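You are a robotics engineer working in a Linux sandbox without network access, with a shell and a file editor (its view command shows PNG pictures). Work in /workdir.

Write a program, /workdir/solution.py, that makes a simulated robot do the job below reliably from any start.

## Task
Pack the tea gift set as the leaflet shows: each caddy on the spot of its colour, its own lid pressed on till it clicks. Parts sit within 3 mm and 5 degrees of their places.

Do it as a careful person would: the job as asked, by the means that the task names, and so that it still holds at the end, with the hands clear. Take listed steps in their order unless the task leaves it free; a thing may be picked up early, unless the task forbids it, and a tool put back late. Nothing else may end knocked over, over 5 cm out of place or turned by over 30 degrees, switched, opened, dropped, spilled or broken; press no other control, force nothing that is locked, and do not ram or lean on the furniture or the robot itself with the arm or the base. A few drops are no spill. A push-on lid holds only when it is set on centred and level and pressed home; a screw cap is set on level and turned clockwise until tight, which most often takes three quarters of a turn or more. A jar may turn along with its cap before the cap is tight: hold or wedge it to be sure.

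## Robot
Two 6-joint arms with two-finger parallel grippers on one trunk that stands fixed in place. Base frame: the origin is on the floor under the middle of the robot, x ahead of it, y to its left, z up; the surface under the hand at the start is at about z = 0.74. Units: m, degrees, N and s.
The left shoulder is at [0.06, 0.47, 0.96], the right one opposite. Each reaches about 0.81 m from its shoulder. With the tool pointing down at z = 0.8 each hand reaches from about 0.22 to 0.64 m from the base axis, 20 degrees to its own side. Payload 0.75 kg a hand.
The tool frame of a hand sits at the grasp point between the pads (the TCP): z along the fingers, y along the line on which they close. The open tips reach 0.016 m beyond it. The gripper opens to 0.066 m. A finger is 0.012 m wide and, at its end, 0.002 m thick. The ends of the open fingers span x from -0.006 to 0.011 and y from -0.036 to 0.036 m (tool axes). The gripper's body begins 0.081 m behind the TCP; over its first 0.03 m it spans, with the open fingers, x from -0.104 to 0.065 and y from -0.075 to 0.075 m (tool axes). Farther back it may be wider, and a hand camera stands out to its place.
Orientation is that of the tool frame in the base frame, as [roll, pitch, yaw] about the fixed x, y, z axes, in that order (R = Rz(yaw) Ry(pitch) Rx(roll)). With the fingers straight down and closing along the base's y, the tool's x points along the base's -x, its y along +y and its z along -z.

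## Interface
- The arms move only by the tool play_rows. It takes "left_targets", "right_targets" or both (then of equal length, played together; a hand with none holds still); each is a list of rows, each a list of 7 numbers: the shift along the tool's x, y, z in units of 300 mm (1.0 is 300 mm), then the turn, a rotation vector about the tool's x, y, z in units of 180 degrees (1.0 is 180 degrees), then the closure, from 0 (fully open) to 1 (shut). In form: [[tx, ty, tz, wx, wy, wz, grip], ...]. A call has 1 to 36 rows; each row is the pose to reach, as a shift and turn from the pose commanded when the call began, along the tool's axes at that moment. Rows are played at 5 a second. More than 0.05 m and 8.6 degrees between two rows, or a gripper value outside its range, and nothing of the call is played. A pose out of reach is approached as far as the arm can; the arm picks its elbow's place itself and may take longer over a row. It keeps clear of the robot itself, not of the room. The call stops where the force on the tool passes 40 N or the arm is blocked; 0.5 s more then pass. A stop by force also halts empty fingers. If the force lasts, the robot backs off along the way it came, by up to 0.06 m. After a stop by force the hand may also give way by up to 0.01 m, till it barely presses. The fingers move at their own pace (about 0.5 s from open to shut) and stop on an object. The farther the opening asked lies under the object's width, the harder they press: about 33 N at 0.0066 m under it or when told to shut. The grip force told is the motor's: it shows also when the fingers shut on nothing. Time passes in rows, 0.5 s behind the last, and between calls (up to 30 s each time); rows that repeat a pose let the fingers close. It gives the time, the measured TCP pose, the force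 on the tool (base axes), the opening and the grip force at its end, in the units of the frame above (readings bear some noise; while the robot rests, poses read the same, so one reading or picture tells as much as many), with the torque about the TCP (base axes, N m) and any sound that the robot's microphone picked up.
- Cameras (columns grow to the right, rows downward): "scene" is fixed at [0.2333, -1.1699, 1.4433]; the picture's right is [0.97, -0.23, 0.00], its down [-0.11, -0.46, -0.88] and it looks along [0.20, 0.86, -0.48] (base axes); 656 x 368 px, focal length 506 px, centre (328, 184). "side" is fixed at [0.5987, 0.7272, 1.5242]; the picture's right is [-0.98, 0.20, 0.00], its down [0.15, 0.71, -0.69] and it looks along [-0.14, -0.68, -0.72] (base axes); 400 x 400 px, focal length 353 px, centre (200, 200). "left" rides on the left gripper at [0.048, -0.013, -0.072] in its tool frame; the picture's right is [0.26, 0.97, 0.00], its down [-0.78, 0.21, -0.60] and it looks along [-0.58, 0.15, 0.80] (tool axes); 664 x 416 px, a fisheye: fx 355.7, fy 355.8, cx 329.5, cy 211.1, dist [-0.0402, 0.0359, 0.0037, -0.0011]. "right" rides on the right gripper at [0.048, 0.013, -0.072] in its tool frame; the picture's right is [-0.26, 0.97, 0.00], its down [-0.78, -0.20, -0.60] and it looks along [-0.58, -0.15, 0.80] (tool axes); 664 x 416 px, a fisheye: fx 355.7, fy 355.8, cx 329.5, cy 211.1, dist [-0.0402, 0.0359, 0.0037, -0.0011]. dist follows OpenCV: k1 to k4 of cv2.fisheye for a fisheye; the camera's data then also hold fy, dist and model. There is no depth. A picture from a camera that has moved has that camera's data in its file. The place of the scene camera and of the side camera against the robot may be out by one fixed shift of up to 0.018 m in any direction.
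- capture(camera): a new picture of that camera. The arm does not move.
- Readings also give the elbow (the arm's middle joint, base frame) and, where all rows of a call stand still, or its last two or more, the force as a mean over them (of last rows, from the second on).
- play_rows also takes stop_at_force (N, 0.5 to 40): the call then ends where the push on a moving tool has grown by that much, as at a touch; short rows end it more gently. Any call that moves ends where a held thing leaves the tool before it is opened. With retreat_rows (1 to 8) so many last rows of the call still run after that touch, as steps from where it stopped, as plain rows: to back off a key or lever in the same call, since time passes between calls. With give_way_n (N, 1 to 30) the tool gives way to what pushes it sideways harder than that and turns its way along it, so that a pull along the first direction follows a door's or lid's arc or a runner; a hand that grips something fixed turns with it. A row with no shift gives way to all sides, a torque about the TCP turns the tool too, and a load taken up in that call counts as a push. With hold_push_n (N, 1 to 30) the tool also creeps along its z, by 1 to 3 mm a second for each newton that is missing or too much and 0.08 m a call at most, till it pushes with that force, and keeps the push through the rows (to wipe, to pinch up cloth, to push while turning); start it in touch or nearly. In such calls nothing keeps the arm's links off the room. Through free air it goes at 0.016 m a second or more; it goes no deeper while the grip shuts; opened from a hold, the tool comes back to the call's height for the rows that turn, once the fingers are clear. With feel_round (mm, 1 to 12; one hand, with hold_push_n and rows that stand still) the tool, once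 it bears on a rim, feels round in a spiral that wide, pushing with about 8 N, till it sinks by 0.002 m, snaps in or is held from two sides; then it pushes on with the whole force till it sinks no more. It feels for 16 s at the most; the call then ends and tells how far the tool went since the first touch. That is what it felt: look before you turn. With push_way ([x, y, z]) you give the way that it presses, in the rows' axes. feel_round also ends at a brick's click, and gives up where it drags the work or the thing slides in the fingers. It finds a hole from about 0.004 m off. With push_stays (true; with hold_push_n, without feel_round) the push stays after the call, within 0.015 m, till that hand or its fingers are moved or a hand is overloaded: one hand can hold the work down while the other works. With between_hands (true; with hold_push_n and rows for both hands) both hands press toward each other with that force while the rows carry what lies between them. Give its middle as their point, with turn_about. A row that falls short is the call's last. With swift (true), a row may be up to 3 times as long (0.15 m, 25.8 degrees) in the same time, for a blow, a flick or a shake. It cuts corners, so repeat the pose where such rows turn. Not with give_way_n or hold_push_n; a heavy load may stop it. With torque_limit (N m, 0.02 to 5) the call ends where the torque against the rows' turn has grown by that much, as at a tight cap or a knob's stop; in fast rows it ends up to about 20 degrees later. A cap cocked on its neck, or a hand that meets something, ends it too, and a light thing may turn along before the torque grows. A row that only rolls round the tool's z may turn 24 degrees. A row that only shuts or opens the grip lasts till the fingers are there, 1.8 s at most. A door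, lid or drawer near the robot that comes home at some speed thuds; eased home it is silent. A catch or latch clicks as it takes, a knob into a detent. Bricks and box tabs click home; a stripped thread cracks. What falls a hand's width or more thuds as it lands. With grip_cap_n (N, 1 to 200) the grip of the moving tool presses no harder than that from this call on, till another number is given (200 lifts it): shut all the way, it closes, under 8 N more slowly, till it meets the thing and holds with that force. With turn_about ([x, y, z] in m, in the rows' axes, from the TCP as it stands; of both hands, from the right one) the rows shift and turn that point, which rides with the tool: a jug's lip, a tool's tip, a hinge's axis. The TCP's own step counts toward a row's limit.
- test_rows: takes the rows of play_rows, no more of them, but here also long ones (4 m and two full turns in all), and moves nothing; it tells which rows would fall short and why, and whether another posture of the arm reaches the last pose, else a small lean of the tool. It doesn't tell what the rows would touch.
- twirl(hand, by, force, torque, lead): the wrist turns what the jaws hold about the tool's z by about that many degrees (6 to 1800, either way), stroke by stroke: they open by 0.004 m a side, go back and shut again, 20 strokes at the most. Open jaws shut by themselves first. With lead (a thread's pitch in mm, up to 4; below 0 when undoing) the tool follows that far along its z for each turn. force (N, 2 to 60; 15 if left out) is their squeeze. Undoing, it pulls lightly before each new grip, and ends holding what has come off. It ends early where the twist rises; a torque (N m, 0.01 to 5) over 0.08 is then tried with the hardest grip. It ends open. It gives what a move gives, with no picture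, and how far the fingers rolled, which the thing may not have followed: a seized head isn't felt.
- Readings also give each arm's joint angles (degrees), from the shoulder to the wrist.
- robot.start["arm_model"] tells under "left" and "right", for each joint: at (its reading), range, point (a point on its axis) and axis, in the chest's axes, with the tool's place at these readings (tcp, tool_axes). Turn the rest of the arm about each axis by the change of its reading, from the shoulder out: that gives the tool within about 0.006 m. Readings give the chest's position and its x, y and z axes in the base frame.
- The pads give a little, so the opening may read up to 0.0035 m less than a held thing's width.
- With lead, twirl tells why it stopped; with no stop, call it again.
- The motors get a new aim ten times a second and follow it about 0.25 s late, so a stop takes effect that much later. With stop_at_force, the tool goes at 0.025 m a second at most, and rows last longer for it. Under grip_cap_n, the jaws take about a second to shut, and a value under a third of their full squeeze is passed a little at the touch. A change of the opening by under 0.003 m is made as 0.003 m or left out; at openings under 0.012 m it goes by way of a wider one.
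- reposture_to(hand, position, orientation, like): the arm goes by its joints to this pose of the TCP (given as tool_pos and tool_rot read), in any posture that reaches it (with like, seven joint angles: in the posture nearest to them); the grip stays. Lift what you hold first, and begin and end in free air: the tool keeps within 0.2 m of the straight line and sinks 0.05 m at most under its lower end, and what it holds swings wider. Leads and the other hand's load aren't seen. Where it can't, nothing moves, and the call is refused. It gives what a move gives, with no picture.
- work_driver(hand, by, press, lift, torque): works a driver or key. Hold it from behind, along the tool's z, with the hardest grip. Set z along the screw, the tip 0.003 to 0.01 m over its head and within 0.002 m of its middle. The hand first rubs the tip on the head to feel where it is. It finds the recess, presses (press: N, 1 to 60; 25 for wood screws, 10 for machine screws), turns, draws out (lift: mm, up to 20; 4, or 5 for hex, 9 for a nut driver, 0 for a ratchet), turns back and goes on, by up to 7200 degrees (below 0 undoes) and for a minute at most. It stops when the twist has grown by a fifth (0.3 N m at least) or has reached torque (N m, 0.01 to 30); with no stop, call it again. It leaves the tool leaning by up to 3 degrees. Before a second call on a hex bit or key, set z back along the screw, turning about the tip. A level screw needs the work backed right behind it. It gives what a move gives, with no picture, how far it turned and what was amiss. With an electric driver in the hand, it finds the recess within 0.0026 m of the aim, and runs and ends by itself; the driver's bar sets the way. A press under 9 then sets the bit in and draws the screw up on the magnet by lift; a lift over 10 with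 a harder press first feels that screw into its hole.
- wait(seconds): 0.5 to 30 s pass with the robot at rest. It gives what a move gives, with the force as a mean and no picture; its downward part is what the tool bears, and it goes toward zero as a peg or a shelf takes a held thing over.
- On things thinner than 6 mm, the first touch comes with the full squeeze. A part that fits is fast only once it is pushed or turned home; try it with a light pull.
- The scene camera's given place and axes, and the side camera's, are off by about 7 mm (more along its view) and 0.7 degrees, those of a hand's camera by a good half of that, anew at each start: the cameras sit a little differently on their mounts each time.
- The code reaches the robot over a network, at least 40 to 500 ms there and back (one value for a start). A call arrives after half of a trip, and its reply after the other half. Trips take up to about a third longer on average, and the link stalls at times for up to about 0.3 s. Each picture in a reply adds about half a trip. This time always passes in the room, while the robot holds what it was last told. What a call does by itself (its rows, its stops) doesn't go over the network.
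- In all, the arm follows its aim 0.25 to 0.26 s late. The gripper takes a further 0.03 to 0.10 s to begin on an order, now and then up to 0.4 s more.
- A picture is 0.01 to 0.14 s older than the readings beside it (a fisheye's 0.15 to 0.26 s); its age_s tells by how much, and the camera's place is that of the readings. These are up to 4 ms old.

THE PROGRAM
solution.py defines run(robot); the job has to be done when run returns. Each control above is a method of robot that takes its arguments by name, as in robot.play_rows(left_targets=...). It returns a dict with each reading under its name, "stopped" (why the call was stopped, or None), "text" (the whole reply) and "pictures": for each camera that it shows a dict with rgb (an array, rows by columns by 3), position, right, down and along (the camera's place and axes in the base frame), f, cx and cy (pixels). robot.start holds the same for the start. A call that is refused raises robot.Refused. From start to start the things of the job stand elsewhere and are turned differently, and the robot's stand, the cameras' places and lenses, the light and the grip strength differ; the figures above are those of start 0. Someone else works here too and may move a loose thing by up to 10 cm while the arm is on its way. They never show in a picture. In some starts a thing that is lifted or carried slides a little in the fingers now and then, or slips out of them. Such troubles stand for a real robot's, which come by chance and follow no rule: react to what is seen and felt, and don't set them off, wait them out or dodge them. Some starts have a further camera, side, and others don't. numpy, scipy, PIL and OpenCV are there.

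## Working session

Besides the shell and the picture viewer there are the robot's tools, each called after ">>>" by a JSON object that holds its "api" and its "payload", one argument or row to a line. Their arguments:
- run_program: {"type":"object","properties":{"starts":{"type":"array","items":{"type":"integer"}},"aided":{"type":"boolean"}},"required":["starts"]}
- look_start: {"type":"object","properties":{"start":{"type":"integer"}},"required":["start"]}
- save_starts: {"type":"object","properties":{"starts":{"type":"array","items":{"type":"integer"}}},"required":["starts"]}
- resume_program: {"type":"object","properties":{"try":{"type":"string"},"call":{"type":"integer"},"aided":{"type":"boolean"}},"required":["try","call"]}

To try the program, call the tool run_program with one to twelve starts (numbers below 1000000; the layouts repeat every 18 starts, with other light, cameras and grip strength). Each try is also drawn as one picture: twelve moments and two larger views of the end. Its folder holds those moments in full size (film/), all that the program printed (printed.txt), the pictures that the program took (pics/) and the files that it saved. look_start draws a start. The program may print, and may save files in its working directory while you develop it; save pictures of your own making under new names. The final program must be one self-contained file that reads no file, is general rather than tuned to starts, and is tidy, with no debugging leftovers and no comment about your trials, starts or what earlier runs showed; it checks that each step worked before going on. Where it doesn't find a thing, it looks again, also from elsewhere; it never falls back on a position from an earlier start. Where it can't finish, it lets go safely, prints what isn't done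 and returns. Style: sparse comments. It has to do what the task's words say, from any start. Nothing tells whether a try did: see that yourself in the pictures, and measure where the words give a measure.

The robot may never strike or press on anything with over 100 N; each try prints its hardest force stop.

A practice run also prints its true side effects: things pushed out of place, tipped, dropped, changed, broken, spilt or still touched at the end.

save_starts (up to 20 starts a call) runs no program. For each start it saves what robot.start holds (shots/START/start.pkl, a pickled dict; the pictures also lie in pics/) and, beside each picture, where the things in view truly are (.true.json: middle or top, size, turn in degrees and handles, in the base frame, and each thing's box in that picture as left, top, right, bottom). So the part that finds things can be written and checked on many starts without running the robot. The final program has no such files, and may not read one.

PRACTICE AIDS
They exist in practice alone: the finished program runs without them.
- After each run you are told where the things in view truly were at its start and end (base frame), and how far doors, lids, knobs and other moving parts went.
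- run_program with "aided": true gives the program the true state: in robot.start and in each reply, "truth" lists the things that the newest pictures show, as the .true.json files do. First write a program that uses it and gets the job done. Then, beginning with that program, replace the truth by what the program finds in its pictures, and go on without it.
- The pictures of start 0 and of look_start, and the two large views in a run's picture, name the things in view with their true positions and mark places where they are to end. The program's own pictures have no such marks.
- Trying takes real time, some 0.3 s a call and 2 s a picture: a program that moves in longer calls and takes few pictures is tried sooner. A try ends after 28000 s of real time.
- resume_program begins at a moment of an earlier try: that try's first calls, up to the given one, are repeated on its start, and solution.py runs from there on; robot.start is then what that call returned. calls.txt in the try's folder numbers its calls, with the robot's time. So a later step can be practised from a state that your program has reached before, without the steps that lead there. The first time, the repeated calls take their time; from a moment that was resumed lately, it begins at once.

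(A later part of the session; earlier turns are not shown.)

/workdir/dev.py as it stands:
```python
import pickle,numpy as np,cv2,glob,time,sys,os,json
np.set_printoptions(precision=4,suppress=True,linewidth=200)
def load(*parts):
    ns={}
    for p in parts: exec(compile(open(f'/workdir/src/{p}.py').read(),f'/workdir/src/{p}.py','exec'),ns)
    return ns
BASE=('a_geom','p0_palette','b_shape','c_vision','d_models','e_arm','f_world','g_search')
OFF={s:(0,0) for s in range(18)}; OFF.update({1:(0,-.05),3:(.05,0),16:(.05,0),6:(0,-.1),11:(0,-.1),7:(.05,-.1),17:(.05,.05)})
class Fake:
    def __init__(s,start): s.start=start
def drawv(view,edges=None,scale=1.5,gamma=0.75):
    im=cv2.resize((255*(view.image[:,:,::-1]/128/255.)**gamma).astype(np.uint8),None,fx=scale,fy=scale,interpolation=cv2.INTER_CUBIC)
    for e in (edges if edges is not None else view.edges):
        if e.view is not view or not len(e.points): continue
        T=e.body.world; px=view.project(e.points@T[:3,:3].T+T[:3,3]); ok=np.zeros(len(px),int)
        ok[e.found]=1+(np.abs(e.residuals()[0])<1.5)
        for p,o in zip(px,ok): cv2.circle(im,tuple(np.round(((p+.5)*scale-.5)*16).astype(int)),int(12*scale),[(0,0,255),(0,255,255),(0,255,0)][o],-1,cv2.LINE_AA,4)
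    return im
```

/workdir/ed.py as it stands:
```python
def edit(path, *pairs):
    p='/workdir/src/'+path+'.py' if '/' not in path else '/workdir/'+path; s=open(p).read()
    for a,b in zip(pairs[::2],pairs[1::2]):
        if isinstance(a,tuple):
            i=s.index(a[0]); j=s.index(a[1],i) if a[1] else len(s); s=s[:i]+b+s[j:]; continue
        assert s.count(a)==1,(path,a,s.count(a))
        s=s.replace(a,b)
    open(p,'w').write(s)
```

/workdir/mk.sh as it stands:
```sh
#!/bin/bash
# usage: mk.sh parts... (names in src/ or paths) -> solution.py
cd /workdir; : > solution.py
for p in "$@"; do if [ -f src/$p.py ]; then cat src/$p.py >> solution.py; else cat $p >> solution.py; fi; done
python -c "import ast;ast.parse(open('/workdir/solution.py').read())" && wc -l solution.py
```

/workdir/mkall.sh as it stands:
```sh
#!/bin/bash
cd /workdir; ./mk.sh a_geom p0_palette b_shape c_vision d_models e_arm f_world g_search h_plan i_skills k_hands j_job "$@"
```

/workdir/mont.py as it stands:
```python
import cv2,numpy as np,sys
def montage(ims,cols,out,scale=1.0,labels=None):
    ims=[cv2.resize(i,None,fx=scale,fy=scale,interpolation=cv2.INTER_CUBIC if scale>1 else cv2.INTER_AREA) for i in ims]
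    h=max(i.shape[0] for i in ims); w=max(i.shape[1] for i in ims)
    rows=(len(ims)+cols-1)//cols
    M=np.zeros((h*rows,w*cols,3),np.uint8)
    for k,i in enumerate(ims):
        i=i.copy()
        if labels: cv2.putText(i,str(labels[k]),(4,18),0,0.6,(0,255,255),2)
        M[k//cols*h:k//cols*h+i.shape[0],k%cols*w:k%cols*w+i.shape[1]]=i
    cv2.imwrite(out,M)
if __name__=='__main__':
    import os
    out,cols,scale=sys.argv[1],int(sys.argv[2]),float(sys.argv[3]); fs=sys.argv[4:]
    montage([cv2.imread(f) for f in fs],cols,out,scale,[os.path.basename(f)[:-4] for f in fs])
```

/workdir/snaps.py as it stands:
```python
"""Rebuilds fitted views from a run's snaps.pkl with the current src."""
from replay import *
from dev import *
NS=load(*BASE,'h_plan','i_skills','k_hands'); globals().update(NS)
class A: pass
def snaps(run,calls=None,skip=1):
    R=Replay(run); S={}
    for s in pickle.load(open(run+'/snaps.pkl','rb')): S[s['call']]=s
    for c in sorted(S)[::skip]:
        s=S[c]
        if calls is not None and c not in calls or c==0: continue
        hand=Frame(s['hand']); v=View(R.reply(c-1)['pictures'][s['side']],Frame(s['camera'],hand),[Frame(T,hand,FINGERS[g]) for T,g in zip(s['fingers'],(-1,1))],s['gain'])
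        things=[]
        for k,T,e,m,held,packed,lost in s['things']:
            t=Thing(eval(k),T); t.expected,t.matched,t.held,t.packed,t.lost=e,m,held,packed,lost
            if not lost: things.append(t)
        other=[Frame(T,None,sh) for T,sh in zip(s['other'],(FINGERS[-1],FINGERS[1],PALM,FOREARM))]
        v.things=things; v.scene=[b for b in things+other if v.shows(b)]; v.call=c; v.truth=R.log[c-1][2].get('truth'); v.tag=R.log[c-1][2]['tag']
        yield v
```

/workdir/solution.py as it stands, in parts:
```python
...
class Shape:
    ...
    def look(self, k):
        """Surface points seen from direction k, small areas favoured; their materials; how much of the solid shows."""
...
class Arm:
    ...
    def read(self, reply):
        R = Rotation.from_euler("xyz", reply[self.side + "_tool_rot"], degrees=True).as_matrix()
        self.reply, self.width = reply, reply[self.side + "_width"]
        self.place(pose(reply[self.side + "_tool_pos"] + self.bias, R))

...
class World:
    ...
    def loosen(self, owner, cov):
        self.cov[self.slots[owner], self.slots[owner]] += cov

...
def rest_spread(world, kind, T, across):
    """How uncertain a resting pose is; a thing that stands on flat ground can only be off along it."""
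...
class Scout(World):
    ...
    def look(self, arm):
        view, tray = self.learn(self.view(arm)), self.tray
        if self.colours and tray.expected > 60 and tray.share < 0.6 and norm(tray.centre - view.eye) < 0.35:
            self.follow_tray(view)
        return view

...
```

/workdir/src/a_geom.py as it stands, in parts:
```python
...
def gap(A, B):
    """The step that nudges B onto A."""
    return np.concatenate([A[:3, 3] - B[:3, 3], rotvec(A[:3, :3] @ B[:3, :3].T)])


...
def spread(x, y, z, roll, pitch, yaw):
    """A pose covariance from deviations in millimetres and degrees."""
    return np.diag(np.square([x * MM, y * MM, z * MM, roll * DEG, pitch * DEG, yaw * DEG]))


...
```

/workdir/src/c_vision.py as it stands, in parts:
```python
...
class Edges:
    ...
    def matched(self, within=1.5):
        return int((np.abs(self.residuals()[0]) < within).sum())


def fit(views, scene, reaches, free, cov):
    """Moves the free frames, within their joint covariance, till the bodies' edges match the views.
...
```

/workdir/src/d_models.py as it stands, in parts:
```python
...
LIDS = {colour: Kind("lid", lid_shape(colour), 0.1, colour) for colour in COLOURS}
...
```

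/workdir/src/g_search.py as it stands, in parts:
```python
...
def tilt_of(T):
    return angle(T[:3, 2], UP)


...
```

```bash
cd /workdir; python - <<'EOF'
from ed import edit
edit('h_plan','extra = 1.5 + 1.5 * brink','extra = 1.3 + 1.5 * brink','0.025 if arm.held else 0.035','0.017 if arm.held else 0.035')
EOF
awk -F'[][ ]' '$2>=368 && $2<=480' runs/033_start5018/dev.txt | grep -E "PICK|watch|TROUBLE|FOUND|jaws|hold" | cut -c1-170 | head -40; for r in 034_start3113 034_start3135 033_start5031; do echo $r; grep -B3 -A8 "needs another" runs/$r/dev.txt | grep -E "PICK|watch|TROUBLE" | cut -c1-170; done; sed -n 1,84p src/g_search.py
```

```text
[370 908s] PICK black lid left lean 0 x 4 cost 1.7  open 64 tilt 0 relay [336.  85. 749.] at [311. 394. 756.] q [-19.  15. 139.   4.  27.  -4.]
[372 915s]  watch 55/56 moved [ 1.5  0.5 -0.1  1.7 -7.7 -0. ] 
[374 918s]  watch 50/61 moved [ 1.9 -0.  -1.9 -3.8 19.   0. ] 
[374 918s] TROUBLE the black lid needs another grip
[375 921s]   jaws 66 -> 65.3 0.0 [-0.3  0.2 -0.2 -0.1  0.1  0.3]
[386 963s] PICK orange caddy right lean 28 x -2 cost 1.1  open 64 tilt 0 final at [572. -52. 788.] q [ 37.  58.  48.  11.  50. -28.]
[389 978s]  watch 47/57 moved [-0.1 -0.2  0.1 -0.  -0.   0. ] 
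[391 981s]  watch 51/61 moved [-0.1 -0.2  0.  -0.  -0.   0. ] 
[394 988s]   jaws 40 -> 47.3 26.7 [ 0.5 -0.   0.3  0.  -0.1  0. ]
[396 990s]  hold 50/53 moved [-0.8 -0.3  0.1  0.3 -1.1 -0.2] w 47.3 
[398 994s]  hold 54/55 moved [-0.1 -0.   0.1  0.  -0.3 -0. ] w 47.3 
[401 998s]  hold 27/47 moved [ 0.2 -0.1 -0.2  0.1  0.3 -0. ] w 47.3 
[403 1003s]   jaws 65 -> 65.1 0.1 [-0.6 -0.6 -1.2  0.1  0.3  0. ]
[405 1005s]   jaws 40 -> 47.3 26.6 [ 0.3  0.3  0.8 -0.  -0.1 -0. ]
[408 1010s]   jaws 65 -> 65.1 0.1 [-0.1  0.9  0.5  0.2 -0.  -0.1]
[411 1014s] PICK cup left lean 0 x 4 cost 0.0  open 57 tilt 0 final at [362. 308. 773.] q [-30.  19. 121.   3.  41.   1.]
[414 1026s]  watch 82/111 moved [ 0.2  0.2 -0.  -0.  -0.  -0. ] 
[416 1029s]  watch 98/117 moved [-0.1 -0.  -0.  -0.  -0.  -0. ] 
[418 1034s]   jaws 41 -> 47.8 26.7 [ 0.3  0.5  0.  -0.1  0.  -0.2]
[420 1036s]  hold 76/106 moved [-0.1 -0.1  0.4  0.3  0.1 -0. ] w 47.8 
[422 1041s]  hold 77/106 moved [ 0.1  0.  -0.1 -0.   0.  -0. ] w 47.8 
[424 1044s]  hold 82/107 moved [-0.  -0.   0.   0.1 -0.   0. ] w 47.8 
[426 1048s]   jaws 66 -> 65.6 0.0 [ 0.1  0.  -0.3 -0.1 -0.1  0. ]
[428 1051s] TROUBLE there is no way to pack the black lid
[434 1066s] FOUND [('black li', 311, 394, 1)] missing [] 6s
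[439 1092s] PICK black lid left lean 0 x 4 cost 1.9  open 64 tilt 1 relay [336.  85. 749.] at [311. 394. 756.] q [-19.  14. 140.   5.  25.  -5.]
[442 1103s]  watch 50/55 moved [ 1.5  0.  -1.   0.3 -6.5  0. ] 
[444 1106s]  watch 46/58 moved [ 1.6  0.  -1.2 -0.9 19.1 -0. ] 
[444 1106s] TROUBLE the black lid needs another grip
[445 1109s]   jaws 66 -> 65.6 0.0 [-0.  -0.1 -0.5 -0.1  0.1 -0.3]
[451 1132s] PICK black lid left lean 10 x 2 cost 2.8  open 64 tilt 11 relay [386.  85. 749.] at [316. 395. 754.] q [-17.  16. 137.   2.  28. -15.]
[454 1144s]  watch 49/56 moved [-2.9  0.2  1.3  1.8 -2.7 -0. ] 
[456 1146s]  watch 49/63 moved [ 1.2  0.1 -0.4 -4.   0.7  0. ] 
[460 1154s]   jaws 40 -> 45.6 26.4 [ 0.5 -0.7  0.  -0.2 -0.1  0. ]
[462 1156s]  hold 29/45 moved [-0.7  0.3 -1.5 -0.7 -1.2  0.2] w 45.6 
[464 1163s]  hold 44/45 moved [ 1.8 -0.3 -1.3  0.6 -8.6 -0.2] w 45.6 
[466 1168s]  hold 49/54 moved [0.1 0.  0.1 0.2 0.4 0. ] w 45.6 
[468 1172s]   jaws 64 -> 63.7 0.0 [ 0.3  0.3 -0.   0.1 -0.1 -0.1]
[470 1174s] PICK black lid right lean 20 x -0 cost 0.6  open 64 tilt 0 final at [387.  85. 756.] q [60. 62. 46. -3. 53.  3.]
[473 1189s]  watch 59/60 moved [-0.1 -0.9 -0.  -0.   0.   0. ] 
034_start3113
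[359 852s] PICK black lid left lean 0 x 4 cost 2.1  open 64 tilt 13 relay [410. 110. 749.] at [359. 481. 752.] q [  9.  17. 137. -29.  22.  54.]
[361 859s]  watch 52/53 moved [ 0.8  0.  -0.3  1.  -6.2  0. ] 
[363 863s]  watch 58/66 moved [ 1.3 -0.3 -0.9 -2.9 18.1 -0.1] 
[363 863s] TROUBLE the black lid needs another grip
[370 888s] PICK black lid left lean 10 x 2 cost 2.1  open 64 tilt 12 relay [410. 110. 749.] at [362. 481. 751.] q [  7.  18. 134. -17.  25.  -6.]
[373 900s]  watch 47/61 moved [-2.2  0.3  0.8 -2.8 -6.   0. ] 
[375 902s]  watch 44/60 moved [ 0.9  0.4 -0.8 -4.7  2.3 -0. ] 
[375 902s] TROUBLE the black lid needs another grip
[382 927s] PICK black lid left lean 0 x 4 cost 2.2  open 64 tilt 19 relay [410. 110. 749.] at [361. 483. 751.] q [ 16.  23. 130. -31.  38. -60.]
[385 941s]  watch 52/56 moved [-1.1 -0.8  3.1  9.  -5.9  0. ] 
[387 943s]  watch 51/55 moved [ 0.2 -0.2 -0.5  0.2 -3.4  0. ] 
034_start3135
[408 822s] PICK black lid left lean 0 x 4 cost 1.8  open 64 tilt 1 relay [413.  83. 749.] at [372. 387. 756.] q [-16.  20. 127.   4.  32.   1.]
[410 828s]  watch 46/57 moved [ 0.5  0.1 -0.5  0.2 -4.6 -0. ] 
[412 831s]  watch 49/60 moved [ 1.6 -0.1 -0.6  0.  17.2  0. ] 
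[412 831s] TROUBLE the black lid needs another grip
[419 853s] PICK black lid left lean 10 x 2 cost 1.9  open 64 tilt 12 relay [413.  83. 749.] at [376. 387. 755.] q [-15.  22. 124.   3.  36. -13.]
[422 863s]  watch 47/55 moved [-2.3  0.2  0.5 -1.  -1.9  0. ] 
[424 865s]  watch 53/62 moved [ 1.1  0.1 -0.3 -1.8  0.3  0. ] 
033_start5031
[293 654s] PICK orange lid left lean 0 x 4 cost 1.9  open 64 tilt 17 relay [389.  84. 749.] at [474. 439. 753.] q [  4.  34. 104. -22.  47. -38.]
[295 662s]  watch 48/55 moved [ 0.1 -0.1 -1.6 -1.5 -2.   0. ] 
[295 662s] TROUBLE the orange lid needs another grip
[300 682s] PICK orange lid left lean 10 x 2 cost 1.9  open 64 tilt 19 relay [389.  84. 749.] at [473. 439. 751.] q [ -0.  30. 109. -13.  38. -62.]
[303 693s]  watch 53/56 moved [ 0.   0.3  0.5  4.4  0.6 -0. ] 
[305 695s]  watch 60/65 moved [ 0.1 -0.3  1.6 -1.9  1.9 -0. ] 


# ---------------------------------------------------------------- finding things

ROOM = np.array([(0.26, -0.68), (0.84, 0.62)])


def lattice(low, high, step):
    return np.stack(np.meshgrid(*(np.arange(a, b, step) for a, b in zip(low, high))), -1).reshape(-1, 2)


def spatial(places, z=0.0):
    return np.column_stack([places, np.full(len(places), z)])


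def overhang(mat, places):
    """How far places lie outside the mat, and the outward direction."""
    local = (places - mat.T[:2, 3]) @ mat.T[:2, :2]
    outside = (local - np.clip(local, MAT.shape.low[:2], MAT.shape.high[:2])) @ mat.T[:2, :2].T
    return np.linalg.norm(outside, axis=-1), unit(outside)


def level_poses(places, yaws, z=MAT_Z):
    poses = np.repeat([pose(R=rot_z(yaw)) for yaw in yaws], len(places), 0)
    poses[:, :2, 3], poses[:, 2, 3] = np.tile(places, (len(yaws), 1)), z
    return poses


def over_tray(tray, places):
    return np.all(np.abs((places - tray.T[:2, 3]) @ tray.T[:2, :2]) < [0.068, 0.134], -1)


def ground(world, places):
    """The height of the table, the mat or the tray's floor."""
    return np.where(overhang(world.mat, places)[0] > 0, TABLE_Z, MAT_Z + FLOOR * MM * over_tray(world.tray, places))


def standing_poses(kind, world, places):
    """Round things on their foot: level, or leaning over the mat's edge."""
    out, direction = overhang(world.mat, places)
    foot = kind.shape.cones[0, 4]
    leaning = (out > 0) & (out < foot)
    tilt = leaning * np.arcsin((MAT_Z - TABLE_Z) / (foot + out))
    poses = level_poses(places, [0], np.where(leaning, MAT_Z - out * np.tan(tilt), ground(world, places)))
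    poses[:, :3, :3] = Rotation.from_rotvec(np.cross(UP, spatial(direction)) * tilt[:, None]).as_matrix()
    return poses


def lying_poses(kind, world, places):
    lying = pose(R=rot_y(87 if kind is CUP else 90)) @ pose(-kind.shape.middle)
    yaws = range(0, 360, 20)
    return level_poses(places, yaws, np.tile(ground(world, places), len(yaws)) + 23.7 * MM) @ lying


def tilt_of(T):
    return angle(T[:3, 2], UP)


def aligned(kind, target, T):
    """The pose that looks the same as target and is nearest to T."""
    if kind.round:
        return pose(target[:3, 3], swing(T[:3, 2], target[:3, 2]) @ T[:3, :3])
    return target if target[:3, 0] @ T[:3, 0] > 0 else target @ pose(R=rot_z(180))


def upturned(kind, T):
    return T @ pose(kind.shape.middle, rot_x(180)) @ pose(-kind.shape.middle)


def can_rest(kind, T):
    """No fall leaves a divider standing on its head."""
    return kind.round or tilt_of(T) < 160


def rest_spread(world, kind, T, across):
    """How uncertain a resting pose is; a thing that stands on flat ground can only be off along it."""
    edge = overhang(world.mat, T[:2, 3] + 0.018 * DIRECTIONS[44:56, :2])[0] if kind.round else np.zeros(1)
    if edge.max() > 0 and edge.min() < 0.013 and tilt_of(T) < 45:
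        return spread(across, across, 2.5, 7, 7, 1)
    if tilt_of(T) > 2.5 or (kind is not TRAY and T[2, 3] > ground(world, T[:2, 3]) + 2.5 * MM):
        return spread(across, across, 3, *[8 if kind.round else 4] * 3)
    return spread(across, across, 0.15, 0.1, 0.1, 1 if kind.round else across)
```

```bash
cd /workdir; cat > t90.py <<'EOF'
from snaps import *
import sys
np.set_printoptions(precision=1,suppress=True,linewidth=220)
from dev import drawv
from mont import montage
ims=[]
for run,c0,calls in (('033_start5018',369,(372,374)),('034_start3135',407,(410,412)),('034_start3113',358,(361,363))):
    run='runs/'+run
    T0=[t[1] for t in [s for s in pickle.load(open(run+'/snaps.pkl','rb')) if s['now']<=c0][-1]['things'] if t[0]=="LIDS['black']"][0]
    V=list(snaps(run,calls))
    for sd in (7,3,1.5,0.1):
        T=T0; cov=spread(1.3,1.3,sd/3,sd,sd,1); line=f'{run[9:]} sd {sd} start tilt {tilt_of(T0):.0f}'
        for v in V:
            th=[t for t in v.things if t.kind is LIDS['black']][0]; th.T=T
            e,cov=fit([v],v.scene,{th:8},[th],cov); T=th.T; line+=f' | {e[0].matched()}/{e[0].expected} {gap(T,T0)[:3]*1e3} tilt {tilt_of(T):.0f}'
        print(line)
    ims.append(drawv(v,e,1.0))
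montage(ims,3,'v/r.png',1.0,['']*3)
EOF
export OMP_NUM_THREADS=1; timeout 500 python t90.py 2>&1 | tail -14
```

```text
start5018 sd 7 start tilt 0 | 47/55 [0.9 0.3 0.5] tilt 5 | 40/62 [ 0.4  0.1 -0.2] tilt 1
start5018 sd 3 start tilt 0 | 48/54 [1.  0.2 0.2] tilt 5 | 41/62 [ 0.5  0.1 -0.3] tilt 1
start5018 sd 1.5 start tilt 0 | 48/56 [0.7 0.3 0.1] tilt 1 | 40/59 [ 0.5  0.1 -0.2] tilt 1
start5018 sd 0.1 start tilt 0 | 48/56 [0.7 0.3 0. ] tilt 0 | 41/61 [ 0.4  0.2 -0. ] tilt 0
start3135 sd 7 start tilt 1 | 43/56 [-0.5  0.   0.6] tilt 1 | 46/62 [-0.6 -0.   0.3] tilt 1
start3135 sd 3 start tilt 1 | 46/59 [-0.1  0.1  0.1] tilt 3 | 50/66 [-0.5 -0.   0. ] tilt 0
start3135 sd 1.5 start tilt 1 | 44/57 [-0.3  0.1  0.2] tilt 1 | 48/64 [-0.4 -0.   0.1] tilt 0
start3135 sd 0.1 start tilt 1 | 42/55 [-0.2  0.1  0. ] tilt 1 | 51/67 [-0.4 -0.  -0. ] tilt 1
start3113 sd 7 start tilt 13 | 52/57 [ 0.7 -0.  -0. ] tilt 18 | 43/58 [ 0.5 -0.2 -0.6] tilt 16
start3113 sd 3 start tilt 13 | 46/53 [ 0.4 -0.  -0.1] tilt 15 | 42/61 [ 0.1 -0.2 -0.2] tilt 15
start3113 sd 1.5 start tilt 13 | 48/56 [ 0.1 -0.1 -0. ] tilt 14 | 46/65 [-0.1 -0.2 -0.1] tilt 14
start3113 sd 0.1 start tilt 13 | 50/58 [ 0.1 -0.1 -0. ] tilt 13 | 44/64 [-0.1 -0.1 -0. ] tilt 13
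```

View /workdir/v/r.png

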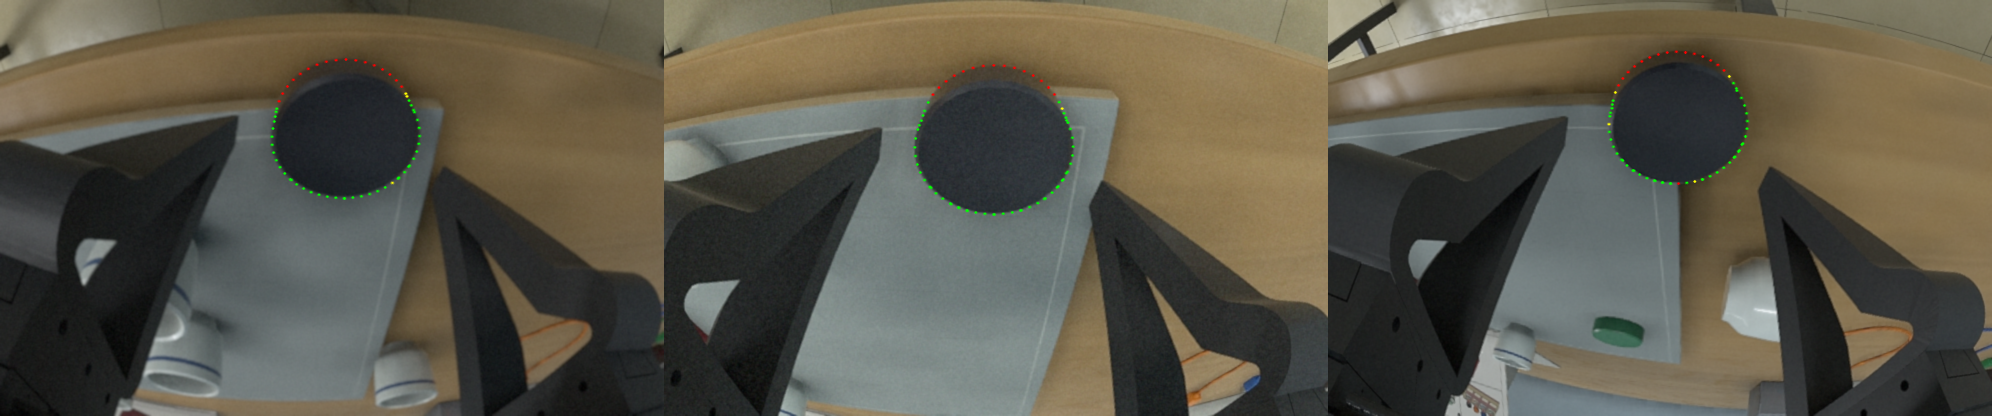

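```bash
cd /workdir; python - <<'EOF'
from ed import edit
edit('k_hands','''        self.loosen(thing, rest_spread(self, thing.kind, thing.T, 1.5 if thing.kind.round else 0.4) / 2)
        view = self.look(arm)
''','''        if thing.kind.round and tilt_of(thing.T) < 45:
            self.loosen(thing, spread(1, 1, 0.1, 0.1, 0.1, 1))
        else:
            self.loosen(thing, rest_spread(self, thing.kind, thing.T, 1.5 if thing.kind.round else 0.4) / 2)
        view = self.look(arm)
''')
EOF
./mkall.sh exp/log.py; python -c "import ast;ast.parse(open('solution.py').read())"; mkdir -p bak/src_n; cp src/* bak/src_n/
```

```text
2618 solution.py
```

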